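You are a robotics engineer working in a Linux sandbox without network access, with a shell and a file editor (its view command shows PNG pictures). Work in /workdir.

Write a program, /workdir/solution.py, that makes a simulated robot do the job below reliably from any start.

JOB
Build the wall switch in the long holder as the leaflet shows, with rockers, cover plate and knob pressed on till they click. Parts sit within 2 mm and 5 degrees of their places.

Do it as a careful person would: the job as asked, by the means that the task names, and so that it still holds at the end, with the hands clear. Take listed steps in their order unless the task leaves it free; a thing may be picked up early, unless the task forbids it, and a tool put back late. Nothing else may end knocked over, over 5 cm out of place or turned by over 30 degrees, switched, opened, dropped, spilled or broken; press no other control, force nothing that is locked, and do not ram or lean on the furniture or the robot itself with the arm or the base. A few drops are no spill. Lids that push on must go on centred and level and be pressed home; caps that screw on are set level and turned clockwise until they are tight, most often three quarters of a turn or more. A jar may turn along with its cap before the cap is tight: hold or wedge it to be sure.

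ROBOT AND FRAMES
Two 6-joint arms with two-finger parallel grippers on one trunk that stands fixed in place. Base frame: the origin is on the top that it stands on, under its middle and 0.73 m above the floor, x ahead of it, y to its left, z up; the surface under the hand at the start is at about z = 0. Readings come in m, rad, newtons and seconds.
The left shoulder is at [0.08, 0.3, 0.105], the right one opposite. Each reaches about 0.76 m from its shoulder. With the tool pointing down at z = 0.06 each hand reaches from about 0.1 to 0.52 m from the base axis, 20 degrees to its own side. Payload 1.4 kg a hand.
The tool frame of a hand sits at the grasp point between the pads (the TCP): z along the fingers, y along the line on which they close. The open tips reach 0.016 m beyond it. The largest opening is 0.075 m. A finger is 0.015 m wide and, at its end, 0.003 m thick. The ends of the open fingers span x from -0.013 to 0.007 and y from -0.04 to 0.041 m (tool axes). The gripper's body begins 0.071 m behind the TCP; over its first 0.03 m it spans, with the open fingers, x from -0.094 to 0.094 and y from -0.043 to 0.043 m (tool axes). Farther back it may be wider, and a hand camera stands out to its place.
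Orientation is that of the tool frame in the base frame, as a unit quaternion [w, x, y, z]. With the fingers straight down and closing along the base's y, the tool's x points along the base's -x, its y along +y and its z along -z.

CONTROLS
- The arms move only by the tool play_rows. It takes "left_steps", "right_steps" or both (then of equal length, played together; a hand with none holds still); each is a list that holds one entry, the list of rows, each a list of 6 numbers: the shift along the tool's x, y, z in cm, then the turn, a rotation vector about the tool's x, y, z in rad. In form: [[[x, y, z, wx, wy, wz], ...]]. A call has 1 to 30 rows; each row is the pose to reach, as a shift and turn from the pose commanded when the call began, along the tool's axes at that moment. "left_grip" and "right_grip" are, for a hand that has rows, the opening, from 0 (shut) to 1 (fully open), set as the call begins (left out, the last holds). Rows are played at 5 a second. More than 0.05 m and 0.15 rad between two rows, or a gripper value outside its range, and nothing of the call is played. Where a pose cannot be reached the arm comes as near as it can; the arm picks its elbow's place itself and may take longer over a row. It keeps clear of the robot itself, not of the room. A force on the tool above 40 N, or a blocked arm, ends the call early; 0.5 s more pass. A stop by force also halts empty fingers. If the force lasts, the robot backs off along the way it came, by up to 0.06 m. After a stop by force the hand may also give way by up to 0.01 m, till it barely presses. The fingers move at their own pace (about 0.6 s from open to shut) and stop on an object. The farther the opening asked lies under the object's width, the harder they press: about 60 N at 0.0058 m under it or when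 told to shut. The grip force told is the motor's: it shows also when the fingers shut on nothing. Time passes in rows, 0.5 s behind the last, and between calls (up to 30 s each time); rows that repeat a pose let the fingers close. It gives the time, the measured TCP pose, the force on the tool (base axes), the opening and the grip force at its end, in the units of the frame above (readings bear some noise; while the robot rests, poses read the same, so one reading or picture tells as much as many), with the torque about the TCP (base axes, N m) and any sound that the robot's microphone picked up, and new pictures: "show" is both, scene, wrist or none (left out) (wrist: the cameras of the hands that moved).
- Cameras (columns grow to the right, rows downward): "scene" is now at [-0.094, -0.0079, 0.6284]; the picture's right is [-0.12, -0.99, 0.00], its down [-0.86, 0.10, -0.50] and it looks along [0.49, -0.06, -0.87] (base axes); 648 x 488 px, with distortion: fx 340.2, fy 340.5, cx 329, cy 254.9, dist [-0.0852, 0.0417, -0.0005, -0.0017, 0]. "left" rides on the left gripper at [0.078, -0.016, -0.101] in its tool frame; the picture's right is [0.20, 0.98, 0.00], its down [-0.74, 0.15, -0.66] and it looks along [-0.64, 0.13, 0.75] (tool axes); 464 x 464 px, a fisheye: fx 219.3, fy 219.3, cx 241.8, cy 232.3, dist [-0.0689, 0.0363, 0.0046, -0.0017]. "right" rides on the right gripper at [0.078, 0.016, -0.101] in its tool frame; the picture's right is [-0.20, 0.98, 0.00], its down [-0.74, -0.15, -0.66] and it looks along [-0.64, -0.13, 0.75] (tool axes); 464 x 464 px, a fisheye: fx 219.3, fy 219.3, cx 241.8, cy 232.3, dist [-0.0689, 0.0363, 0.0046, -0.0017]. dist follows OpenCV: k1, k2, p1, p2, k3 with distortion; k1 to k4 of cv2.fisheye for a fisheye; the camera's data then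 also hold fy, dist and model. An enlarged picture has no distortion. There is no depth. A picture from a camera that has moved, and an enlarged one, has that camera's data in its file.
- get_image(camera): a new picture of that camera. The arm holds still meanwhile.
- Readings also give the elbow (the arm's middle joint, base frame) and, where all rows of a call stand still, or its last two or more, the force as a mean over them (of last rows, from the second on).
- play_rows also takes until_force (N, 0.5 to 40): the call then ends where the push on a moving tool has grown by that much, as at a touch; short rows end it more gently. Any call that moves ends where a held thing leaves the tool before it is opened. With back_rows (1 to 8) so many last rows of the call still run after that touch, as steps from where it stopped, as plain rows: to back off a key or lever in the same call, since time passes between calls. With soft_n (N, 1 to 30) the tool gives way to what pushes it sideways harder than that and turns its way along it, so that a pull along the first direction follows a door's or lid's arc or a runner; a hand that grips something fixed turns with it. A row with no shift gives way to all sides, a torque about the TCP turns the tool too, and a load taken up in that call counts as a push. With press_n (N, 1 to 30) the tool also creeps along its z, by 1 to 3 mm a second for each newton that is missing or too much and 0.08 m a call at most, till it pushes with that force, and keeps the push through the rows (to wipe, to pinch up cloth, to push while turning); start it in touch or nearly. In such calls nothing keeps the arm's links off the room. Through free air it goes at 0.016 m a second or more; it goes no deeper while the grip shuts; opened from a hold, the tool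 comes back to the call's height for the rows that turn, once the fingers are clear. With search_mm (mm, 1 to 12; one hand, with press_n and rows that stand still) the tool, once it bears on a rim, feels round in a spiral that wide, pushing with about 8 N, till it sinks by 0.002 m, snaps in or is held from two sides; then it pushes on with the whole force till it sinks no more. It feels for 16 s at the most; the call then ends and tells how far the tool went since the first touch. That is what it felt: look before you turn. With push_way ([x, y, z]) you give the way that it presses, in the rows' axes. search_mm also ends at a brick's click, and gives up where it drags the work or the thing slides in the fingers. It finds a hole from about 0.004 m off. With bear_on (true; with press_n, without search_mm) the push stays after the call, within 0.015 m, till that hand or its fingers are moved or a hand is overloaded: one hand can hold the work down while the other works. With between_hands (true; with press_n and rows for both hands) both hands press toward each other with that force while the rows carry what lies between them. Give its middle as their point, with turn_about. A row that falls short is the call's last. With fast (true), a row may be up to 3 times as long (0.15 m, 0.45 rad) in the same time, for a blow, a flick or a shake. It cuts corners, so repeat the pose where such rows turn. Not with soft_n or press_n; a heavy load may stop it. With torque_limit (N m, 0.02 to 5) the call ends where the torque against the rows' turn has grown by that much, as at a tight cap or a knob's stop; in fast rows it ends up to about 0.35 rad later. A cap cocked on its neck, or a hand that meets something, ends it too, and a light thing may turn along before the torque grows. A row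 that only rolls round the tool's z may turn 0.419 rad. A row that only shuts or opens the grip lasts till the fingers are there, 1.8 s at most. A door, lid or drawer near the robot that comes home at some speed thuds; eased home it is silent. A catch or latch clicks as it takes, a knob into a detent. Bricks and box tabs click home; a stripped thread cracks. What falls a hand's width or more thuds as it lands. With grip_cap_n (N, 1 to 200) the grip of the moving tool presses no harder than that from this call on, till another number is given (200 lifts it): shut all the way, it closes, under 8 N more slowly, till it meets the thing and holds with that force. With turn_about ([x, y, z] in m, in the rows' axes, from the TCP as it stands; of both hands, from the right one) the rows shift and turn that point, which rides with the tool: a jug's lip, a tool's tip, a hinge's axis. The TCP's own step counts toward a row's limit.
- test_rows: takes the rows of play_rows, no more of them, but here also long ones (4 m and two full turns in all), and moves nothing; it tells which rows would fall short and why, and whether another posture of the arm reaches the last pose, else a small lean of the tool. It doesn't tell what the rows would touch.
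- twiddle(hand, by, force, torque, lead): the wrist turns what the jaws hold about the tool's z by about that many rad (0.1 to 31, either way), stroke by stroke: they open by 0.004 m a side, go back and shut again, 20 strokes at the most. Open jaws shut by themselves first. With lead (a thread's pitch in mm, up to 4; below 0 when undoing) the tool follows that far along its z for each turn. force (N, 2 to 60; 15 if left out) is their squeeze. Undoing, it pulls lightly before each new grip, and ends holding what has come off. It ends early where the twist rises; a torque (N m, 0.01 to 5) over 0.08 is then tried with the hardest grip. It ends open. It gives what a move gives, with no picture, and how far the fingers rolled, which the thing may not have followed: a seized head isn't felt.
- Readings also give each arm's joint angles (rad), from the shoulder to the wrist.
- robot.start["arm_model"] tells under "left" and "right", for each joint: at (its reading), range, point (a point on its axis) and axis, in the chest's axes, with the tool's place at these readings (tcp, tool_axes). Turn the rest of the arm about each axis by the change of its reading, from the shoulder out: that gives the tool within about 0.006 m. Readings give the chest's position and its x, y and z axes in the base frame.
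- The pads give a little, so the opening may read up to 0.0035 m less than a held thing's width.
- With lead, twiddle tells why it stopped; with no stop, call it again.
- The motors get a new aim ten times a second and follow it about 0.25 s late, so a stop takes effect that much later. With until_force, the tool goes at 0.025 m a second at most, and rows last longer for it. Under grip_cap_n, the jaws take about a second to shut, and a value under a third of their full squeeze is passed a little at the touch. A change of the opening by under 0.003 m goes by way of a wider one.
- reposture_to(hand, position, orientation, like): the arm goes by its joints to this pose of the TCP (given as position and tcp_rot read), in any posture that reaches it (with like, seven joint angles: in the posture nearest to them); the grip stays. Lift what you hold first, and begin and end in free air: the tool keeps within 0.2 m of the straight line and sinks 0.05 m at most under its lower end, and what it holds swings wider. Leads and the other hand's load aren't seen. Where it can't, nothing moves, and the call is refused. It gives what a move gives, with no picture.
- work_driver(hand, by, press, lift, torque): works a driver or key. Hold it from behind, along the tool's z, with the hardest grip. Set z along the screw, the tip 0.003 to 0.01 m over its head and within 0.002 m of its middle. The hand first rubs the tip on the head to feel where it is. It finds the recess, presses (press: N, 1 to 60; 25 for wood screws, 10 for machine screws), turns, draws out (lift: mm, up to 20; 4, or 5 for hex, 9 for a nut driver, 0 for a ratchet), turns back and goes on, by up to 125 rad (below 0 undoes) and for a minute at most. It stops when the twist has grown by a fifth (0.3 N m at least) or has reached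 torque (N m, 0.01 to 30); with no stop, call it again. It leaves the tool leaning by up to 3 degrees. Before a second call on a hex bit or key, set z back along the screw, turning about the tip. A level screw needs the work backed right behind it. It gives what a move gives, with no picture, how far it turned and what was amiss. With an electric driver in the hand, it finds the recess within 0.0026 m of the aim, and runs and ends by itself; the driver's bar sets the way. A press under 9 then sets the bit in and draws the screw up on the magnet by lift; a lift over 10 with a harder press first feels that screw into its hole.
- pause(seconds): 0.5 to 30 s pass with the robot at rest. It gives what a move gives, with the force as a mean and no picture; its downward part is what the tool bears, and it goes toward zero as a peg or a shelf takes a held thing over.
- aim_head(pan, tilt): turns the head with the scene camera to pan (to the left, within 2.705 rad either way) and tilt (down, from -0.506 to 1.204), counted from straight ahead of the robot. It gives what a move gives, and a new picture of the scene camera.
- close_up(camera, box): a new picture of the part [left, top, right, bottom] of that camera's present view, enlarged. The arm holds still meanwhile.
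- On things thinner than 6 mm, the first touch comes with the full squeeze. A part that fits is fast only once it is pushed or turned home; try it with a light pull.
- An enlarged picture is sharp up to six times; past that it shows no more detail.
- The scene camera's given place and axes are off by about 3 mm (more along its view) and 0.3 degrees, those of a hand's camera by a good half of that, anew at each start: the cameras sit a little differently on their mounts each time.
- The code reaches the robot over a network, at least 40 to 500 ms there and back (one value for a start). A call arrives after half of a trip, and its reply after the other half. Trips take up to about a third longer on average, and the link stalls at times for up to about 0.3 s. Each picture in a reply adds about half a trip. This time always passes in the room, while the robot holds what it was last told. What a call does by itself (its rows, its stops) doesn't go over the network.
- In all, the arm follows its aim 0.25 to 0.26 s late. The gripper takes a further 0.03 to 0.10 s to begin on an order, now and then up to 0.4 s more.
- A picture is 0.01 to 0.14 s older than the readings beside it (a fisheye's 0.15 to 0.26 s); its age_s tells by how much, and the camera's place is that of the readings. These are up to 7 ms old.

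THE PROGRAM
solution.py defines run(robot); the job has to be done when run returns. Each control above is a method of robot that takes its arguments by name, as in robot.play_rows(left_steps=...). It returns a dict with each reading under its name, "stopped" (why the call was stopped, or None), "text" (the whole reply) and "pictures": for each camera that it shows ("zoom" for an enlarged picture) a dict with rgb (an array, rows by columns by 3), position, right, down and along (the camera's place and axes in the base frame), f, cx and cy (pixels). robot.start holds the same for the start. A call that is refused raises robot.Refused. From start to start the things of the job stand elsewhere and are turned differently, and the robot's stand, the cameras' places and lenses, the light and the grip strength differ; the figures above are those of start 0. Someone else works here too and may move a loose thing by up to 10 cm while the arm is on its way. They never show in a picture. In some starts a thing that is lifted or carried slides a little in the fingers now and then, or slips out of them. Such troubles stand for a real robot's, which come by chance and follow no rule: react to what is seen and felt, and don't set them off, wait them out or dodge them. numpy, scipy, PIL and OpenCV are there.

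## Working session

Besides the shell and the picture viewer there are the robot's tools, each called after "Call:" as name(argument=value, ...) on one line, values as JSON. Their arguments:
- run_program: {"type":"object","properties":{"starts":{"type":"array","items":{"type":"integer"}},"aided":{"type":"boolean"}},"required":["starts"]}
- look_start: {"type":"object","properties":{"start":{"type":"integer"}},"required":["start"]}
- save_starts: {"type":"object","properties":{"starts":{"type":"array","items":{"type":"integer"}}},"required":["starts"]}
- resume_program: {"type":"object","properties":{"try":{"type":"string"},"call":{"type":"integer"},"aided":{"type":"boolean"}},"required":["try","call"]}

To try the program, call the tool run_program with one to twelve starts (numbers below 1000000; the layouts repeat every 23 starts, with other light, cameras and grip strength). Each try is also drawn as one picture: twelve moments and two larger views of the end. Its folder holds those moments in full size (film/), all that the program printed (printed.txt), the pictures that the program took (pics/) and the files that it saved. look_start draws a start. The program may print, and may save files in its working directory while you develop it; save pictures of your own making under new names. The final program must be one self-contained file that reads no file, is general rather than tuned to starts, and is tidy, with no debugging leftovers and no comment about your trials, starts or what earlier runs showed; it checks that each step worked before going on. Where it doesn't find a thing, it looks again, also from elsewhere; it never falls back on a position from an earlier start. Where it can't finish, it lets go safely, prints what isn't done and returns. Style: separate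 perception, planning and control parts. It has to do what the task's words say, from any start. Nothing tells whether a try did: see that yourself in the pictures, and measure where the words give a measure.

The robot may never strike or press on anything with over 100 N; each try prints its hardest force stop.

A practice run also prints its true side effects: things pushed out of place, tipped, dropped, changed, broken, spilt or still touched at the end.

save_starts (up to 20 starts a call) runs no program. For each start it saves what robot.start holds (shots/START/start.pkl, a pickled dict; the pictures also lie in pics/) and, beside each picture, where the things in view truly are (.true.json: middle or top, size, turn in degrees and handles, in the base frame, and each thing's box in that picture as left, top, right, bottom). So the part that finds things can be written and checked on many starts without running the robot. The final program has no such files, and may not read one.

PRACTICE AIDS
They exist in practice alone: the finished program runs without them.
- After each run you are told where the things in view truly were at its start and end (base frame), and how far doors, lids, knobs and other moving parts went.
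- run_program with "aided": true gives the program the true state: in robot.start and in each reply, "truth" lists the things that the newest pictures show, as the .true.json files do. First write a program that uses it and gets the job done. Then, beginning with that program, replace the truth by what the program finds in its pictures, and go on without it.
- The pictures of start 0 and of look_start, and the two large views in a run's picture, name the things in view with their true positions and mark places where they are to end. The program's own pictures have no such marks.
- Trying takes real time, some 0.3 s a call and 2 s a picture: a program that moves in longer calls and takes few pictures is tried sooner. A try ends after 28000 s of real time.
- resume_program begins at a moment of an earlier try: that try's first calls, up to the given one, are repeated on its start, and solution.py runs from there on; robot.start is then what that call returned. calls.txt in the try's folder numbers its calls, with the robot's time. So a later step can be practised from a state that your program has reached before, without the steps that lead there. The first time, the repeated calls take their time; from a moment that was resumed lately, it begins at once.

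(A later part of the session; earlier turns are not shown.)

```bash
cd /workdir && cat src/60_arm.py src/65_scout.py
```

```text
# ======================================================================================
# Control
# ======================================================================================

class Rig:
    """The robot's latest readings, the clicks that it has heard, and its cameras."""

    def __init__(self, robot):
        self.robot = robot
        self.readings = robot.start
        self.lenses = {name: View(picture) for name, picture in robot.start["pictures"].items()}
        self.clicks = 0

    def call(self, control, **arguments):
        try:
            return getattr(self.robot, control)(**arguments)
        except self.robot.Refused as refusal:
            raise Setback(f"{control} was refused: {refusal}") from refusal

    def act(self, control, **arguments):
        self.readings = self.call(control, **arguments)
        self.clicks += bool(re.search(r"heard:.*(snap|click)", self.readings["text"]))
        return self.readings

    def aim_head(self, point):
        """Turns the scene camera toward a point."""
        x, y, z = point - self.lenses["scene"].pose[:3, 3]
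        reply = self.act("aim_head", pan=float(np.clip(np.arctan2(y, x), -1.5, 1.5)),
                         tilt=float(min(np.arctan2(-z, np.hypot(x, y)), 1.2)))
        self.lenses["scene"] = View(reply["pictures"]["scene"])

    def close_up(self, camera, points):
        """An enlarged picture round points given in the camera's axes."""
        lens = self.lenses[camera]
        pixels = np.clip(lens.pixels(points), 0, (lens.width, lens.height))
        low, high = np.floor(pixels.min(axis=0)), np.ceil(pixels.max(axis=0))
        if (high - low).min() < 16:
            raise Setback(f"the {camera} camera does not look that way")
        return View(self.call("close_up", camera=camera, box=[int(n) for n in (*low, *high)])["pictures"]["zoom"])


class Arm:
    """One arm, moved in true poses: its readings corrected by what its camera has seen."""

    def __init__(self, rig, side):
        self.rig, self.side = rig, side
        start = rig.robot.start
        chest = rigid(np.array(start["chest axes"]).T, start["chest position"])
        self.linkage = Linkage(start["arm_model"][side], chest)
        self.error = ReadingError(self.linkage, self.angles)
        self.mount = inverse(self.read_pose) @ rig.lenses[side].pose
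        self.command = self.read_pose    # what the motors will read once they have followed their aim
        self.command_known = False
        self.calibrated = False
        self.fingers_support = 0.7       # how clearly the fingers were seen when the mount was measured
        self.held = None                 # the kind of part in the fingers
        self.hold = None                 # its pose in the tool's axes

    def reading(self, name):
        return self.rig.readings[f"{self.side}_{name}"]

    @property
    def angles(self):
        return np.array(self.reading("joint angles"))[Linkage.JOINTS]

    @property
    def opening(self):
        return self.reading("grip_width")

    @property
    def read_pose(self):
        w, x, y, z = self.reading("tcp_rot")
        return rigid(Rotation.from_quat([x, y, z, w]).as_matrix(), self.reading("position"))

    @property
    def tool(self):
        return nudged(self.read_pose, self.error.offset(self.angles))

    @property
    def camera(self):
        return self.tool @ self.mount

    @property
    def load(self):
        """The corners of the held part in the tool's axes."""
        return carry(self.hold, self.held.corners) if self.held else ()

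    def limbs(self, angles, radius):
        """Solids round the arm's straight pieces, from the foot to the fingers."""
        tool, joints, _ = self.linkage.forward(angles)
        chain = [*joints[:5], *carry(tool, [(-0.044, 0, -0.06), self.mount[:3, 3], (0, 0, -0.03)])]
        return [limb(start, end, radius) for start, end in zip(chain, chain[1:])]

    def slack(self, tool):
        return self.linkage.slack(self.error.as_read(tool))

    def play(self, poses, opening=None, **options):
        """Plays one row for each of these read poses, in as few calls as the robot allows."""
        if opening is not None:
            options[f"{self.side}_grip"] = float(np.clip(opening / WIDEST, 0, 1))
        while poses:
            offsets = (offset_of(inverse(self.command) @ pose) for pose in poses[:30])
            rows = [(offset * (100, 100, 100, 1, 1, 1)).tolist()
                    for offset in itertools.takewhile(lambda offset: np.linalg.norm(offset[3:]) < 2.9, offsets)]
            reply = self.rig.act("play_rows", **{f"{self.side}_steps": [rows]}, **options)
            self.error.follow(self.angles)
            self.command, poses = poses[len(rows) - 1], poses[len(rows):]
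            short = "out of reach" in reply["text"] and np.linalg.norm((self.command - self.read_pose)[:3, 3]) > 15 * MM
            if reply["stopped"] or short or "leant on" in reply["text"]:
                self.command, self.command_known = self.read_pose, False
                raise Setback(f"the {self.side} arm was stopped: {reply['stopped'] or 'it has no room there'}")

    def run_up(self, goal):
        """A read pose above a read goal from which every joint comes in one way, so that friction acts alike."""
        above = raised(goal, 9 * MM)
        angles = self.linkage.angles_for(above)
        if angles is None:
            return goal
        rates = self.linkage.rates(angles)
        swing = 0.028
        foot_turn = -swing * (rates[:3, 4] @ rates[:3, 0]) / (rates[:3, 0] @ rates[:3, 0])
        return nudged(above, rates @ (foot_turn, 0, 0, 0, swing, 0.03))

    def move(self, *tools, fine=False, **options):
        """Moves through free air by way of true tool poses, and learns how far the arm trails its aim."""
        *stations, goal = [self.linkage.eased(self.error.as_read(tool)) for tool in tools]
        poses = [self.command]
        for station in stations + [self.run_up(goal) if fine else goal]:
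            poses += steps_between(poses[-1], station, 40 * MM, 0.145)
        if fine:
            poses += poses[-1:] + steps_between(poses[-1], goal, 2 * MM, 0.145)
        trust = 0.6 if self.command_known and np.linalg.norm((goal - self.command)[:3, 3]) < 35 * MM else 1.0
        try:
            self.play(poses[1:] + [goal], **options)
        except Setback:
            self.back_off(poses)
            raise
        self.command, self.command_known = nudged(goal, trust * offset_of(inverse(goal) @ self.read_pose)), fine

    def back_off(self, way):
        """Goes back a little along the read poses of a way on which the arm was stopped."""
        here = self.read_pose
        distances = [np.linalg.norm(offset_of(inverse(here) @ pose) * (1, 1, 1, 0.1, 0.1, 0.1)) for pose in way]
        passed = [way[k] for k in range(np.argmin(distances)) if k == 0 or distances[k] > 30 * MM]
        if passed:
            with suppress(Setback):
                self.play(steps_between(here, passed[-1], 10 * MM, 0.1))

    def lift(self, height):
        self.command = self.command if self.command_known else self.read_pose
        self.move(*steps_between(self.tool, raised(self.tool, height), 12 * MM, 1.0))

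    def press(self, force, seconds, **options):
        """Creeps straight down till the hand pushes with a force."""
        down = self.tool[:3, :3].T @ -UP
        self.command_known = False
        self.play([self.command] * int(5 * seconds), press_n=force, push_way=down.tolist(), **options)
        self.command = self.read_pose
        self.error.loosen()

    def grip(self, opening):
        self.play([self.command], opening)

    def screens(self, margin=1.0 * MM):
        """What of the hand stands in its camera's way."""
        return [(solid.moved(inverse(self.mount)), margin) for solid in hand_solids(self.opening)]

    def close_up(self, point, radius):
        """An enlarged picture of a ball round a true point."""
        middle = carry(inverse(self.camera), point)
        view = self.rig.close_up(self.side, middle + radius * np.vstack([np.eye(3)[:2], -np.eye(3)[:2]]))
        view.pose = self.camera
        return view

    def find_fingers(self):
        """Measures where the camera sits relative to the fingertips."""
        view = self.close_up(carry(self.tool, (0, 0, 5 * MM)), 50 * MM)
        sureness = sureness_of(3 * MM, 3 * MM, 0.15 * DEG, 0.15 * DEG)
        fit = seek_shape(view, fingers_shape(self.opening), inverse(self.mount), sureness, 6 * MM)
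        if fit.support > self.fingers_support:
            self.mount, self.fingers_support = inverse(fit.pose), fit.support

    def sight(self, view, shape, pose, spread, screens=(), least=0.7):
        """Finds a resting thing in a picture and corrects the hand's pose by it.

        Returns the thing's pose, moved by its share of the mismatch, or None if it is not there.
        """
        tool_in_thing = inverse(pose) @ self.tool
        before = self.error.spread_at(tool_in_thing) + spread
        expected = inverse(self.camera) @ pose
        shift, yaw = np.sqrt(np.trace(before[:3, :3])), np.sqrt(before[5, 5])
        variants = [(0, 0, z, 0, 0, turn) for z in ((0, -4 * MM, 4 * MM) if before[2, 2] > (3 * MM) ** 2 else (0,))
                    for turn in ((0, -3.5 * DEG, 3.5 * DEG) if yaw > 1.5 * DEG else (0,))]
        sureness, screens = np.linalg.inv(before), [*self.screens(), *screens]
        fit = seek_shape(view, shape, expected, sureness, 2 * MM + 2.5 * shift, screens, variants)
        if 0.4 < fit.support < 0.9:
            fit = best_nearby(view, shape, fit, expected, sureness, screens)
        if fit.support < least:
            return None
        surprise = offset_of(inverse(expected) @ fit.pose)
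        self.error.correct(tool_in_thing, surprise, before, np.linalg.inv(sureness + fit.information))
        view.pose = self.camera
        return nudged(pose, spread @ np.linalg.solve(before, surprise))

    def holds(self):
        """Whether the fingers still stand as wide as the part that they took."""
        return self.held is not None and abs(self.opening + MM - width_of(self.held, inverse(self.hold))) < 3.5 * MM

    def find_hold(self, view, hiding=(), shaded=False):
        """Measures how the held part sits in the fingers; it may have slid or swung between them."""
        squared = between_pads(self.held, self.hold)
        expected = inverse(self.mount) @ squared
        pivot = inverse(squared) @ rigid(shift=(0, 0, TIP - 4 * MM))
        to_part = transfer(pivot)
        firm, loose = (np.linalg.inv(to_part @ np.diag(np.square(spreads)) @ to_part.T) for spreads in (
            (0.2 * MM, 0.3 * MM, 0.3 * MM, 0.5 * DEG, 0.7 * DEG, 0.5 * DEG),
            (1.2 * MM, 0.4 * MM, 2.5 * MM, 0.8 * DEG, 6 * DEG, 0.6 * DEG)))
        screens = self.screens(0.3 * MM) + [(solid.moved(inverse(self.camera)), 0.0) for solid in hiding]
        slop = 0.3 * MM
        best = fit_shape(view, self.held.shape, expected, firm, None, screens, (2.5, 2, 1.5, 1, 1, 1), slop)
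        searches = ((0,), 4 * MM, 0.04), (range(-20, 21, 4), 8 * MM, 0.1), (range(-46, 47, 4), 12 * MM, 0.15)
        for swings, reach, lead in searches[:1] if shaded else searches:
            variants = [offset_of(pivot @ rigid((0, swing * DEG, 0)) @ inverse(pivot)) for swing in swings]
            fit = seek_shape(view, self.held.shape, expected, loose, reach, screens, variants, slop=slop)
            if self.held.large:
                fit = best_nearby(view, self.held.shape, fit, expected, loose, screens)
            best = fit if fit.support > best.support + lead else best
            if best.support > 0.8:
                break
        if best.support < (0.45 if shaded else 0.62):
            raise Setback(f"the {self.held.name} cannot be made out in the fingers")
        self.hold = self.mount @ best.pose

    def lower_hold(self, drop):
        """Takes in that the held part is so much lower than it looked, and so farther along the line of sight."""
        ray = (self.hold - self.mount)[:3, 3]
        self.hold = rigid(shift=-ray * drop / (self.tool[2, :3] @ ray)) @ self.hold
class Scout:
    """Points the cameras at the bench to find the holder, the leaflet and the loose parts."""

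    TILE = 0.23

    def __init__(self, rig, arms):
        self.rig, self.arms = rig, arms

    def scene_view(self, middle, half, height=20 * MM):
        """An enlarged scene picture of a square on the bench; the head turns if it has to."""
        corners = box_corners((-half, -half, 0), (half, half, height)) + (*middle[:2], 0)
        lens = self.rig.lenses["scene"]
        inner = 0.3 * corners + 0.7 * corners.mean(axis=0)
        if not lens.shows(lens.pixels(carry(inverse(lens.pose), inner))).all():
            self.rig.aim_head(corners.mean(axis=0))
        return self.rig.close_up("scene", carry(inverse(self.rig.lenses["scene"].pose), corners))

    def screens(self, view):
        return [(solid.moved(inverse(view.pose)), 0.0) for arm in self.arms for solid in arm.limbs(arm.angles, 0.04)]

    def find_large(self, overview, kind):
        """The best sighting of a large thing: guessed from an overview and confirmed close up."""
        found = []
        for guess in find_parts(overview, [kind], (0.25, 0), 0.6, least=0.4)[:4]:
            middle, half = guess.pose[:2, 3], kind.radius + 20 * MM
            view = self.scene_view(middle, half)
            found += find_parts(view, [kind], middle, half, self.screens(view))
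            if any(part.support > 0.8 for part in found):
                break
        return max(found, key=lambda part: part.support, default=None)

    def find_holder(self):
        """The holder's pose, with its label toward the robot."""
        for aside in (0, 0.25, -0.25):
            self.rig.aim_head(np.array([0.26, aside, 0]))
            holder = self.find_large(self.rig.lenses["scene"], HOLDER)
            if holder:
                return holder.pose @ flat(yaw=np.pi * (holder.pose[0, 1] < 0))
        raise Setback("the holder was not found")

    def find_leaflet(self, holder):
        """The pose of the leaflet, which stands somewhere behind the holder."""
        behind = holder @ flat(0.02, 0.18)
        middle = carry(behind, (0, 0.07, 0.1))
        sureness = sureness_of(0.1, 1 * MM, 0.2 * DEG, 0.3)
        variants = [(0, y, 0, 0, 0, yaw * DEG) for y in (-0.04, 0, 0.04) for yaw in np.arange(-12, 12.1, 1.5)]
        for half in (0.28, 0.36):
            view = self.scene_view(middle, half, 0.22)
            screens = self.screens(view)
            rough = seek_shape(view, LEAFLET, inverse(view.pose) @ behind, sureness, 0.12, screens, variants, tries=8)
            columns = [seek_shape(view, LEAFLET, rough.pose @ flat(0.134 * column), sureness, 0.015, screens)
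                       for column in (-1, 0, 1)]
            fit = max(columns, key=lambda fit: fit.support * fit.share)
            if fit.support > 0.5:
                return grounded(view, fit.pose)
            self.rig.aim_head(middle)
        raise Setback("the leaflet was not found")

    def scan_from_head(self, bench):
        """Lists the loose parts that the scene camera shows."""
        kinds = bench.needed
        self.rig.aim_head(carry(bench.holder, (0, -0.06, 0)))
        overview = self.rig.lenses["scene"]
        found = [part for kind in kinds if kind.large and (part := self.find_large(overview, kind))]
        for step in itertools.product(np.arange(-2, 3), np.arange(-2.5, 3)):
            middle = carry(bench.holder, (0, -0.03, 0))[:2] + self.TILE * np.array(step)
            if bench.covers(middle, 0.3 * self.TILE):
                half = self.TILE / 2 + 25 * MM
                found += find_parts(self.scene_view(middle, half), [k for k in kinds if not k.large], middle, half)
        bench.note(found)

    def suspects(self, bench, kind, point, ring, tries):
        """What may be a fallen part in one ring of squares round a point, the likeliest first."""
        half, found = 50 * MM + kind.radius, []
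        for step in itertools.product(range(-ring, ring + 1), repeat=2):
            middle = np.array([*(point[:2] + 0.1 * np.array(step)), 20 * MM])
            if max(1, *np.abs(step)) == ring and bench.covers(middle, 0.07):
                view = self.scene_view(middle, half, 40 * MM)
                found.append(find_tumbled(view, kind, middle, half, bench, self.screens(view), tries, least=22))
        return distinct(filter(None, found), merit_of)

    @staticmethod
    def examine(bench, arm, kind, point):
        """How a part near a point lies, as a hand's camera shows it; None if it shows none."""
        half = kind.radius + 30 * MM
        view, eye = arm.close_up(point, half), arm.camera[:3, 3]
        points = [eye + (point - eye) * (eye[2] - height) / (eye[2] - point[2]) for height in (10 * MM, 35 * MM)]
        found = [find_tumbled(view, kind, point, half, bench, arm.screens(), 300, least=35) for point in points]
        return max(filter(None, found), key=merit_of, default=None)

    @staticmethod
    def scan_from_hand(bench, arm, kinds, steps=((0, 0),)):
        """Looks for parts in squares round the spot under a hand's camera; whether one more was found."""
        known = sum(map(bench.spare, kinds))
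        rivals = [kind for kind in LOOK_ALIKES if kind in bench.needed and set(kinds) & set(LOOK_ALIKES)]
        for ahead, aside in steps:
            middle = carry(arm.tool, (0.05 + 0.1 * ahead, 0.11 * aside, 0)) * (1, 1, 0)
            view = arm.close_up(middle, 0.14)
            bench.note(find_parts(view, list(dict.fromkeys(kinds + rivals)), middle, 0.15, arm.screens()))
            if sum(map(bench.spare, kinds)) > known:
                return True
        return False
```

```bash
cd /workdir && cat src/70_fitter.py
```

```text
class Builder:
    """Carries out the leaflet's steps and checks each of them."""

    ATTEMPTS = 20
    AROUND = ((0, 0), (0, 1), (0, -1), (-1, 1), (-1, -1), (1, 0))
    HUNT = [(1, 150), (2, 150), (1, 1000), *((ring, 100) for ring in range(3, 9))]    # ring, guesses for each square
    FIXED = spread_of(0.01 * MM, 0.01 * MM, 0.01 * DEG, 0.01 * DEG)
    LEVEL = spread_of(2.5 * MM, 0.2 * MM, 0.05 * DEG, 2 * DEG)
    PERCHED = spread_of(3 * MM, 3 * MM, 2 * DEG, 2 * DEG)

    def __init__(self, robot):
        self.rig = Rig(robot)
        self.arms = [Arm(self.rig, side) for side in HANDS]
        self.scout = Scout(self.rig, self.arms)
        self.bench = self.planner = None
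        self.resting = set()
        self.upset = set()    # the kinds of which a part may have tipped over

    # Finding things ---------------------------------------------------------------------

    def survey(self):
        for arm in self.arms:
            arm.move(Planner.drawn_in(arm, raised_to(arm.tool, 0.15), 0.26))
            arm.find_fingers()
        holder = self.scout.find_holder()
        self.bench = Bench(holder, self.scout.find_leaflet(holder))
        self.planner = Planner(self.bench, self.arms)
        self.search()

    def search(self):
        """Looks for the loose parts: from the head, and from the hands for those that it misses."""
        for arm in self.arms:
            self.rest(arm)
        self.scout.scan_from_head(self.bench)
        for bearings, arm in itertools.product(((70, 30), (-10, -50, -90)), self.arms):
            for lookout in self.planner.lookouts(arm, bearings, 0.27) if self.bench.missing else ():
                if self.bench.missing and self.bench.covers(lookout[:3, 3], 0.08):
                    self.wake(arm)
                    self.travel(arm, lookout, opening=WIDEST)
                    self.scout.scan_from_hand(self.bench, arm, self.bench.missing, self.AROUND)

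    def look_around(self, arm, kind, point):
        """Looks for an upright part round a point; whether one more was found."""
        self.travel(arm, self.planner.facing(arm, point), opening=WIDEST)
        return self.scout.scan_from_hand(self.bench, arm, [kind], self.AROUND)

    def hunt(self, kind, point):
        """Looks for a fallen part in ever wider rings: the head finds it and a hand sees how it lies."""
        self.upset.add(kind)
        for ring, tries in self.HUNT:
            for arm in self.arms:
                self.rest(arm)
            suspects = self.scout.suspects(self.bench, kind, point, ring, tries)
            if any(self.visit(kind, suspect.middle) for suspect in suspects[:2]):
                return

    def visit(self, kind, point):
        """Looks for a fallen part at a point with one hand, or else the other; whether it is there."""
        for arm in sorted(self.arms, key=lambda arm: abs(np.linalg.norm(point - arm.linkage.foot) - 0.25)):
            with suppress(Setback):
                self.wake(arm)
                self.travel(arm, self.planner.facing(arm, point), opening=WIDEST)
                if (part := self.examine(arm, kind, point)) and not self.bench.refutes(part):
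                    self.bench.loose.append(part)
                    return True
        return False

    def examine(self, arm, kind, point):
        """How a fallen part lies; near the holder, the hand first takes its bearings from that."""
        if apart(self.bench.holder, rigid(shift=point)) < HOLDER.radius + 20 * MM:
            with suppress(Setback):
                self.sight_assembly(arm, arm.close_up(self.bench.holder[:3, 3], 0.11), self.bench.holder)
        return self.scout.examine(self.bench, arm, kind, point)

    def locate(self, arm, part):
        """Finds a loose part under the hand again."""
        doubt = np.sqrt(np.trace(arm.error.spread_at(inverse(part.pose) @ arm.tool)[:2, :2]))
        view = arm.close_up(part.middle, part.kind.radius + 16 * MM + 2 * doubt)
        screens = [(solid.moved(inverse(arm.camera)), -2 * MM * part.perched) for solid in self.bench.assembly]
        pose = arm.sight(view, part.kind.shape, part.pose, self.PERCHED if part.perched else self.LEVEL, screens)
        if pose is None:
            self.bench.loose.remove(part)
            self.bench.unseen.append(part)
            if part.kind.upright in self.upset:
                self.hunt(part.kind.upright, part.middle)
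            else:
                self.look_around(arm, part.kind, part.middle)
            raise Setback(f"the {part.kind.name} is not where it was seen")
        part.pose = pose

    def reconsider(self, arm, part):
        """Checks from this side how a part lies that may have tipped over."""
        self.bench.loose.remove(part)
        seen = self.examine(arm, part.kind.upright, part.middle) or part
        turn = inverse(part.pose @ part.kind.upright_axes) @ seen.pose @ seen.kind.upright_axes
        alike = min(turn[2, 2], 1 if part.kind.upright.round else abs(turn[1, 1])) > np.cos(12 * DEG)
        self.bench.loose.append(part if alike else seen)
        if not alike:
            raise Setback(f"the {part.kind.name} lies otherwise than it seemed")

    def sight_assembly(self, arm, view, origin, hiding=()):
        """Corrects a hand's pose by the holder and the parts in it."""
        group = Group(((seat.kind.shape, inverse(origin) @ seat.pose) for seat in self.bench.filled), play=0.7 * MM)
        screens = [(solid.moved(inverse(arm.camera)), 0.7 * MM) for solid in hiding]
        if arm.sight(view, group, origin, self.FIXED, screens, least=0.6) is None:
            raise Setback("the holder cannot be made out from the hand")

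    def refine(self, arm, view, seat, hiding=()):
        """Measures where in its play a fitted part sits."""
        others = [solid for other in self.bench.filled[self.bench.filled.index(seat) + 1:]
                  for solid in other.kind.solids(other.pose)]
        screens = arm.screens() + [(solid.moved(inverse(view.pose)), 0.4 * MM) for solid in [*hiding, *others]]
        sureness = sureness_of(0.4 * MM, 0.01 * MM, 0.01 * DEG, 0.4 * MM / seat.kind.radius)
        to_camera = inverse(view.pose)
        fit = fit_shape(view, seat.kind.shape, to_camera @ seat.place, sureness, to_camera @ seat.pose, screens,
                        blurs=(2, 1.5, 1, 1))
        if fit.support > 0.6 and fit.share > 0.35:
            shift = view.pose @ fit.pose @ inverse(seat.pose)
            for other in self.bench.filled:
                if seat in other.stack:
                    other.pose = shift @ other.pose

    def watch(self, leg, seat, refine=False, pressed=False):
        """How far the held part is from its place, as six numbers in the seat's axes."""
        arm = leg.arm
        self.check_hold(arm)
        view = arm.close_up((arm.tool @ arm.hold)[:3, 3], max(52 * MM, seat.kind.radius + 20 * MM))
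        arm.find_hold(view, self.bench.assembly, shaded=pressed)
        self.sight_assembly(arm, view, seat.place, seat.kind.solids(arm.tool @ arm.hold))
        for lower in seat.base.stack[1:] if refine else ():
            self.refine(arm, view, lower, seat.kind.solids(arm.tool @ arm.hold))
        return offset_of(inverse(seat.place) @ arm.tool @ arm.hold @ inverse(leg.turn))

    # Moving -----------------------------------------------------------------------------

    def travel(self, arm, goal, **options):
        routes = (self.planner.route(arm, goal, margins) for margins in Planner.MARGINS)
        route = next(filter(None, routes), None)
        if route is None:
            raise Setback(f"the {arm.side} arm has no clear way")
        self.resting.discard(arm)
        arm.move(*route, **options)

    def rest(self, arm):
        if arm not in self.resting:
            self.travel(arm, self.planner.rest_poses[arm])
            self.resting.add(arm)

    def wake(self, arm):
        """Clears the other arm away; the first time, measures this arm's error on the holder."""
        for other in self.arms:
            if other is not arm:
                self.rest(other)
        if not arm.calibrated:
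            self.travel(arm, self.planner.facing(arm, self.bench.holder[:3, 3]), opening=WIDEST)
            arm.calibrated = True
            if arm.fingers_support < 0.88:
                arm.find_fingers()
            self.sight_assembly(arm, arm.close_up(self.bench.holder[:3, 3], 0.13), self.bench.holder)

    # Handling ---------------------------------------------------------------------------

    @staticmethod
    def check_hold(arm):
        if not arm.holds():
            raise Setback(f"the {arm.held.name} is not in the fingers")

    def fetch(self, leg):
        """Picks a loose part up."""
        arm, part = leg.arm, leg.part
        self.wake(arm)
        hover = part.kind.size[2] - part.kind.tips_mm * MM + 20 * MM
        try:
            self.travel(arm, self.planner.aloft(arm, part.pose @ leg.grasp), opening=leg.opening, fine=True)
            if part.kind.upright in self.upset:
                self.reconsider(arm, part)
            self.locate(arm, part)
            arm.move(*steps_between(arm.tool, raised(part.pose @ leg.grasp, hover), 12 * MM, 1.0), fine=True)
            self.locate(arm, part)
            self.grab(leg)
        except Setback:
            part.failed_grasps.append((arm.side, leg.grasp))
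            raise
        self.bench.loose.remove(part)
        arm.lift(24 * MM)
        self.check_hold(arm)

    def grab(self, leg):
        """Lowers the open fingers round a part and shuts them."""
        arm, part = leg.arm, leg.part
        for patience in (1, 1, 1.3, 1.7, 2.2):
            arm.move(part.pose @ leg.grasp, fine=True)
            self.locate(arm, part)
            miss = offset_of(inverse(part.pose) @ arm.tool @ inverse(leg.grasp))
            if (np.abs(miss) < patience * np.array([2 * MM, 2 * MM, 1 * MM, 1.5 * DEG, 3 * DEG, 2.5 * DEG])).all():
                break
        else:
            raise Setback(f"the fingers did not get round the {part.kind.name}")
        arm.grip(0)
        arm.held, arm.hold = part.kind, between_pads(part.kind, inverse(arm.tool) @ part.pose)

    def bring(self, arm, pose):
        """Carries the held part high over a pose, and sees how it sits in the fingers before it comes down."""
        self.travel(arm, self.planner.aloft(arm, pose @ inverse(arm.hold)))
        self.check_hold(arm)
        with suppress(Setback):
            arm.find_hold(arm.close_up((arm.tool @ arm.hold)[:3, 3], max(52 * MM, arm.held.radius + 25 * MM)))

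    def over_seat(self, leg, seat, height, aside=(0, 0)):
        """The tool pose that has the held part at a height over its place."""
        grasp = leg.turn @ inverse(leg.arm.hold)
        slid = np.abs(offset_of(leg.grasp @ leg.arm.hold))
        if slid[2] > 4.5 * MM or slid[4] > 12 * DEG or leg.arm.slack(raised(seat.place @ grasp, height)) < 0:
            raise Setback(f"the {seat.kind.name} has shifted too far in the fingers")
        return seat.place @ flat(*aside, height) @ grasp

    def line_up(self, leg, seat, aside):
        """Brings the held part to rest just above what guides it."""
        height = (seat.kind.entry_mm + 3) * MM
        turn = min(1.5 * DEG, 0.45 * MM / seat.kind.radius)
        for patience in (1, 1.2, 1.5, 1.8, 2.2, 2.6, 3.5):
            leg.arm.move(self.over_seat(leg, seat, height, aside), fine=True)
            miss = self.watch(leg, seat) - (*aside, height, 0, 0, 0)
            if (np.abs(miss) < patience * np.array([0.6 * MM, 0.6 * MM, 2 * MM, DEG, DEG, turn])).all():
                return
        raise Setback(f"the {seat.kind.name} could not be lined up")

    def push_home(self, leg, seat, clicks):
        """Lowers the lined-up part, and presses harder only once it is nearly home; whether it went in."""
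        arm, kind = leg.arm, seat.kind
        for force, seconds, near in ((4, 1.6 + kind.entry_mm / 9, 1.8 * MM), (10, 1.6, 3 * MM), (20, 2, 3.4 * MM)):
            arm.press(force, seconds)
            if kind.clicks and self.rig.clicks > clicks:
                return True
            miss = self.watch(leg, seat, pressed=True)
            height = miss[2] + np.abs(miss[3:5]) @ kind.size[1::-1] / 2
            if not kind.clicks and height < near:
                return True
            if height > min(kind.entry_mm - 1, 7) * MM:
                over_rim = miss[2] - kind.entry_mm * MM
                if not kind.clicks and not kind.large and 0.8 * MM < over_rim < 4 * MM:
                    arm.lower_hold(0.7 * over_rim)
                return False
        return kind.clicks and height < 0.8 * MM

    def insert(self, leg, seat):
        """Takes the held part to its seat and fits it."""
        arm, hover, clicks = leg.arm, (seat.kind.entry_mm + 22) * MM, self.rig.clicks
        self.bring(arm, raised(seat.place, hover) @ leg.turn)
        arm.move(self.over_seat(leg, seat, hover), fine=True)
        for aside in np.array([(0, 0), (0, 0), (-0.8, 0), (0.8, 0), (0, 0.7), (0, -0.7)]) * MM:
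            self.watch(leg, seat, refine=True)
            self.line_up(leg, seat, aside)
            if self.push_home(leg, seat, clicks):
                return
            arm.lift(12 * MM + (raised(seat.place, seat.kind.entry_mm * MM) - arm.tool @ arm.hold)[2, 3])
        raise Setback(f"the {seat.kind.name} did not go in")

    @staticmethod
    def let_go(arm):
        arm.held = arm.hold = None
        arm.grip(min(WIDEST, arm.opening + 12 * MM))
        arm.lift(30 * MM)

    def inspect(self, arm, seat):
        """How far from its place a hand's camera shows a seat's part, as six numbers."""
        view = arm.close_up(seat.place[:3, 3], max(60 * MM, seat.kind.radius + 20 * MM))
        self.sight_assembly(arm, view, seat.place, seat.kind.solids(seat.place))
        screens = arm.screens() + [(solid.moved(inverse(view.pose)), 0.0) for solid in self.bench.assembly]
        fit = seek_shape(view, seat.kind.shape, inverse(view.pose) @ seat.place,
                         sureness_of(0.5 * MM, 3 * MM, 3 * DEG, 1.5 * DEG), 6 * MM, screens, slop=0.3 * MM)
        if fit.support < 0.6:
            raise Setback(f"no {seat.kind.name} is seen in its place")
        return offset_of(inverse(seat.place) @ view.pose @ fit.pose)

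    def check_seat(self, arm, seat):
        """Looks at a seat from a few heights; how far from its place its part sits, or None if none is seen."""
        misses = []
        for _ in range(3):
            with suppress(Setback):
                misses.append(self.inspect(arm, seat))
                if is_home(misses[-1]):
                    break
            arm.lift(15 * MM)
        return misses[-1] if misses else None

    def confirm(self, arm, seat):
        """Checks, with the hand clear, that a part has stayed where it was pressed; a click holds it there."""
        miss = self.check_seat(arm, seat)
        if miss is not None and is_home(miss):
            seat.pose = seat.place @ flat(*np.clip(miss[:2], -0.4 * MM, 0.4 * MM))
        elif miss is not None and not seat.kind.clicks:
            self.bench.loose.append(Sighting(seat.kind, nudged(seat.place, miss), 1.0))
            raise Setback(f"the {seat.kind.name} sits askew")
        elif miss is None and self.look_around(arm, seat.kind, seat.place[:3, 3]):
            raise Setback(f"the {seat.kind.name} has come out again")
        else:
            seat.pose = seat.place

    def set_down(self, arm, place):
        """Stands the held part on the bench."""
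        kind = arm.held
        self.bring(arm, place)
        arm.move(raised(place, 20 * MM) @ inverse(arm.hold))
        arm.move(raised(place, 6 * MM) @ inverse(arm.hold))
        arm.press(4, 2.4)
        pose = arm.tool @ arm.hold
        self.bench.note([Sighting(kind, flat(*pose[:2, 3], 0, yaw_of(pose)), 1.0)])
        self.let_go(arm)

    def recover(self):
        """After a setback: stands a part that is still held on the bench, or looks for one that has slipped out."""
        for arm in self.arms:
            if arm.holds():
                with suppress(Setback):
                    arm.lift(20 * MM)
                self.set_down(arm, self.planner.parking_for(arm))
            elif arm.held:
                kind, point = arm.held.upright, arm.tool[:3, 3]
                self.let_go(arm)
                self.hunt(kind, point)

    # The job ----------------------------------------------------------------------------

    def choose(self, seat):
        """The next leg toward filling a seat; where there is none, it looks for the parts again."""
        for _ in range(2):
            if leg := self.planner.next_leg(seat):
                return leg
            self.search()
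            if seat.kind in self.bench.missing:
                self.hunt(seat.kind, seat.place[:3, 3])
                self.bench.patience += 2
        return self.planner.next_leg(seat)

    def advance(self, leg, seat):
        """Does one errand toward filling a seat."""
        self.fetch(leg)
        arm = leg.arm
        if leg.spot is not None:
            self.set_down(arm, leg.spot)
        elif arm.held.righted:
            arm.held, arm.hold = arm.held.righted, arm.hold @ arm.held.righted_axes
            self.set_down(arm, self.planner.parking_for(arm))
        else:
            self.insert(leg, seat)
            self.let_go(arm)
            self.confirm(arm, seat)

    def fill(self, seat):
        for _ in range(self.ATTEMPTS):
            try:
                self.recover()
                if not (leg := self.choose(seat)):
                    break
                self.advance(leg, seat)
            except (Setback, ValueError, cv2.error) as setback:
                print(f"{seat.kind.name}: {setback}")
            if seat.pose is not None:
                return
        raise Setback(f"the {seat.kind.name} could not be fitted")

    def build(self):
        self.survey()
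        for seat in self.bench.empty:
            self.fill(seat)

    def finish(self):
        """Leaves the hands empty and clear of the work."""
        for _ in range(3):
            with suppress(Setback):
                self.recover()
        for arm in self.arms if self.planner else ():
            with suppress(Setback):
                if arm.holds():
                    arm.press(3, 5)
                    self.let_go(arm)
                self.rest(arm)


def run(robot):
    builder = Builder(robot)
    try:
        builder.build()
    except Setback as setback:
        print(f"Stopped: {setback}.")
    finally:
        builder.finish()
    left = builder.bench.empty if builder.bench else leaflet_steps(None)[1:]
    print("Not fitted: " + ", ".join(seat.kind.name for seat in left) if left else "The wall switch is built.")
```

```bash
cd /workdir && python dev/build.py final && wc -l solution.py && cat dev/t51.py && echo ------- && cat dev/t52.py && echo ------ && cat dev/t53.py && echo ----- && cat dev/t54.py && echo ---- && cat dev/t43.py && echo ---- && cat dev/plan_all.py
```

```text
final 2350 lines
2350 solution.py
import sys; __name__='x'
exec(open('/workdir/dev/plan_all.py').read())
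bad=sum((pickle.load(open(f'/workdir/dev/t43_{k}.pkl','rb')) for k in (1,2)),[])
def plot(items,path='/workdir/dev/m.png'):
    img=np.full((900,1300,3),255,np.uint8); px=lambda p:(int(650-p[1]*1000),int(750-p[0]*1000))
    for y in (-.3,.3): cv2.rectangle(img,px((.023,y-.104)),px((.097,y+.104)),(0,0,0)); cv2.circle(img,px((.06,y)),37,(0,0,0))
    cv2.circle(img,px((0.005,0)),45,(0,0,0))
    for kind,pose,col in items:
        c=carry(pose,kind.size*np.array([(-.5,-.5,0),(.5,-.5,0),(.5,.5,0),(-.5,.5,0)])); cv2.polylines(img,[np.array([px(p) for p in c])],True,col,1,cv2.LINE_AA)
    cv2.imwrite(path,img)
if sys.argv[-1]=='plot':
    plot([(KINDS[L[s]['parts'][i][0]],p,(0,160,0) if h else (0,0,255)) for s,i,p,h in bad]); print(len(bad),sum(b[3] for b in bad))
-------
exec(open('/workdir/dev/t51.py').read())
b=setup(0); print(b.arms[1].linkage.limits, b.arms[1].linkage.lengths, b.arms[1].linkage.wrist_in_tool)
def touch(b,p,opening=0.0):
    best=(-1,None); ob={a:b.planner.obstacles(a,[p],[Planner.FLOOR]) for a in b.arms}
    k=p.kind; half=k.size[:2]/2-4*MM
    pts=[(x*half[0],y*half[1],k.face_mm*MM) for x in(-1,0,1) for y in (-1,0,1)]
    pts=sorted(pts,key=lambda q:-b.planner.body.clearance(balls_of(carry(p.pose,q),0)))[:2]
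    for a in b.arms:
      for q in pts:
        w=carry(p.pose,q)
        for yaw,lean,cant in itertools.product(np.arange(0,360,20),(-30,-15,0,15,30,45,60),(-45,-30,-15,0,15,30,45)):
            t=downward(*w,yaw*DEG)@rigid((cant*DEG,0,0))@rigid((0,-lean*DEG,0))@rigid(shift=(0,0,-TIP))
            if a.linkage.slack(t)<0.08: continue
            g=b.planner.gaps(a,t,opening,ob[a]); m=min(g[0],g[1],g[2]+10*MM)
            if m>best[0]: best=(m,(a.side,yaw,lean,cant,(g*1000).round()))
    return best
extra=[(0,[i for i,(n,p) in enumerate(L[0]['parts']) if abs(p[1,3]+.259)<.003 and n=='switch body'][0],flat(.113,-.338,0,-5*DEG),0),(8,0,flat(.05,-.096,0,-97*DEG),0)]
items=[]
for s,i,pose,h in extra+bad:
    b=setup(s); p=b.bench.loose[i]; p.pose=pose
    m,info=touch(b,p); items.append((p.kind,pose,(0,160,0) if m>0.012 else (0,160,255) if m>0.003 else (0,0,255)))
    if m>0.003 or len(items)<3: print(s,p.kind.name[-6:],(pose[:2,3]*1000).round(),info,flush=True)
plot(items)
------
exec(open('/workdir/dev/rp.py').read())
run='026_start92'; ims=[]; P=flat(.113,-.338,0,-5*DEG)
for n in range(110,179):
    if n in picmap(run):
        v=pic(run,n); q=carry(inverse(v.pose),P[:3,3]); px=v.pixels(q)
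        if q[2]>0 and v.shows(px) and v.pose[2,3]<.4:
            im=v.rgb.copy(); cv2.circle(im,tuple(px.astype(int)),35,(255,255,0)); ims.append(label(cv2.resize(im,(400,400)),f'{n} {(v.pose[:3,3]*1000).round()}'))
print(len(ims)); ims=ims[:7]; a=cv2.imread('/workdir/runs/023_start62/film.png')[600:,100:500,::-1]; ims.append(a)
cv2.imwrite('dev/m.png',np.vstack([np.hstack(ims[k:k+4]) for k in (0,4)])[...,::-1])
-----
exec(open('/workdir/dev/st.py').read())
b=state('026_start92',118); a=b.arms[1]; ob=b.planner.obstacles(a)
for h in (0.07,0.11,0.15):
    print(h,[(r,round(a.slack(t:=b.planner.high_pose(a,0,r,h)),2),(b.planner.gaps(a,t,WIDEST,ob)[:2]*1000).round().tolist()) for r in (0.11,0.13,0.15,0.17,0.2)])
print(a.linkage.points, a.linkage.shoulder)
----
"""how often is a part that is moved by up to 10 cm out of every grasp's reach?"""
import sys; __name__='x'
exec(open('/workdir/dev/plan_all.py').read())
rng=np.random.default_rng(int(sys.argv[1])); bad=[]; n=0
for s in range(23):
    b=setup(s)
    for i,p in enumerate(list(b.bench.loose)):
        home=p.pose
        ob=Obstacles(b.bench.solids([p]))
        for k in range(6):
            for _ in range(20):
                a=rng.uniform(0,2*np.pi); d=rng.uniform(0.05,0.1)
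                p.pose=flat(d*np.cos(a),d*np.sin(a))@home@flat(yaw=rng.uniform(-.3,.3))
                fp=[(x,y,.002) for x in np.linspace(-.5,.5,7)*p.kind.size[0] for y in np.linspace(-.5,.5,4)*p.kind.size[1]]
                if ob.clearance(balls_of(carry(p.pose,fp),0))>0.005 and carry(inverse(b.bench.holder),p.pose[:3,3])[1]>-0.33: break
            n+=1
            xy=p.pose[:2,3]; r=min(np.linalg.norm(xy-a.linkage.foot[:2]) for a in b.arms)
            if b.planner.onward(p,Seat(p.kind,b.bench.seats[0],0,20)): continue
            if not b.planner.any_pickups(p):
                keep=b.bench.loose; b.bench.loose=[p]; alone=bool(b.planner.any_pickups(p)); b.bench.loose=keep
                bad.append((s,i,p.pose,alone)); print(s,p.kind.name,(xy*1000).round(),'yaw %.0f r %.0f'%(yaw_of(p.pose)/DEG,r*1000),'hemmed' if alone else '',flush=True)
        p.pose=home
print(len(bad),n); pickle.dump(bad,open(f'/workdir/dev/t43_{sys.argv[1]}.pkl','wb'))
----
import sys; sys.path.insert(0,'/workdir/dev')
exec(open('/workdir/dev/lib.py').read())
L=pickle.load(open('/workdir/dev/layouts.pkl','rb'))
KINDS={k.name:k for k in (FRAME,BODY,DIMMER,SLIDER,RED_ROCKER,WHITE_ROCKER,COVER,KNOB)}
class R: pass
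def setup(s):
    r=R(); r.start=pickle.load(open(f'/workdir/shots/{s}/start.pkl','rb'))
    b=Builder(r); l=L[s]
    b.bench=Bench(l['holder'],l['leaf']); b.planner=Planner(b.bench,b.arms)
    b.bench.loose=[Sighting(KINDS[n],p,1.0) for n,p in l['parts']]
    return b
def legtext(l): return 'NONE' if l is None else f"{l.arm.side[0]} {l.part.kind.name[-6:]}@{l.part.pose[0,3]*1000:.0f},{l.part.pose[1,3]*1000:.0f} t{yaw_of(l.grasp)/DEG:.0f} ln{np.arcsin(-l.grasp[2,0])/DEG:.0f} o{l.opening*1000:.0f} c{l.cost:.1f}"+(f" RELAY{o6(l.spot)[[0,1,5]].round()}" if l.spot is not None else '')
if __name__=='__main__':
  for s in map(int,sys.argv[1:]) if len(sys.argv)>1 else range(23):
    b=setup(s); out=[]; t=time.time()
    for seat in b.bench.empty:
        for k in range(3):
            leg=b.planner.next_leg(seat)
            if leg is None or leg.cost>1.7: out.append(legtext(leg)+(' '+seat.kind.name if leg is None else ''))
            if leg is None: break
            if leg.spot is None: b.bench.loose.remove(leg.part); break
            leg.part.pose=leg.spot
        seat.pose=seat.place
    print(s,'%.0fs'%(time.time()-t),' | '.join(out),flush=True)
def put(b,arm,p):
    q=arm.linkage.angles_for(p); r=b.rig.readings=dict(b.rig.readings)
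    r[arm.side+'_position']=p[:3,3]; r[arm.side+'_tcp_rot']=np.roll(Rotation.from_matrix(p[:3,:3]).as_quat(),1); r[arm.side+'_joint angles']=np.insert(q,2,0)
```

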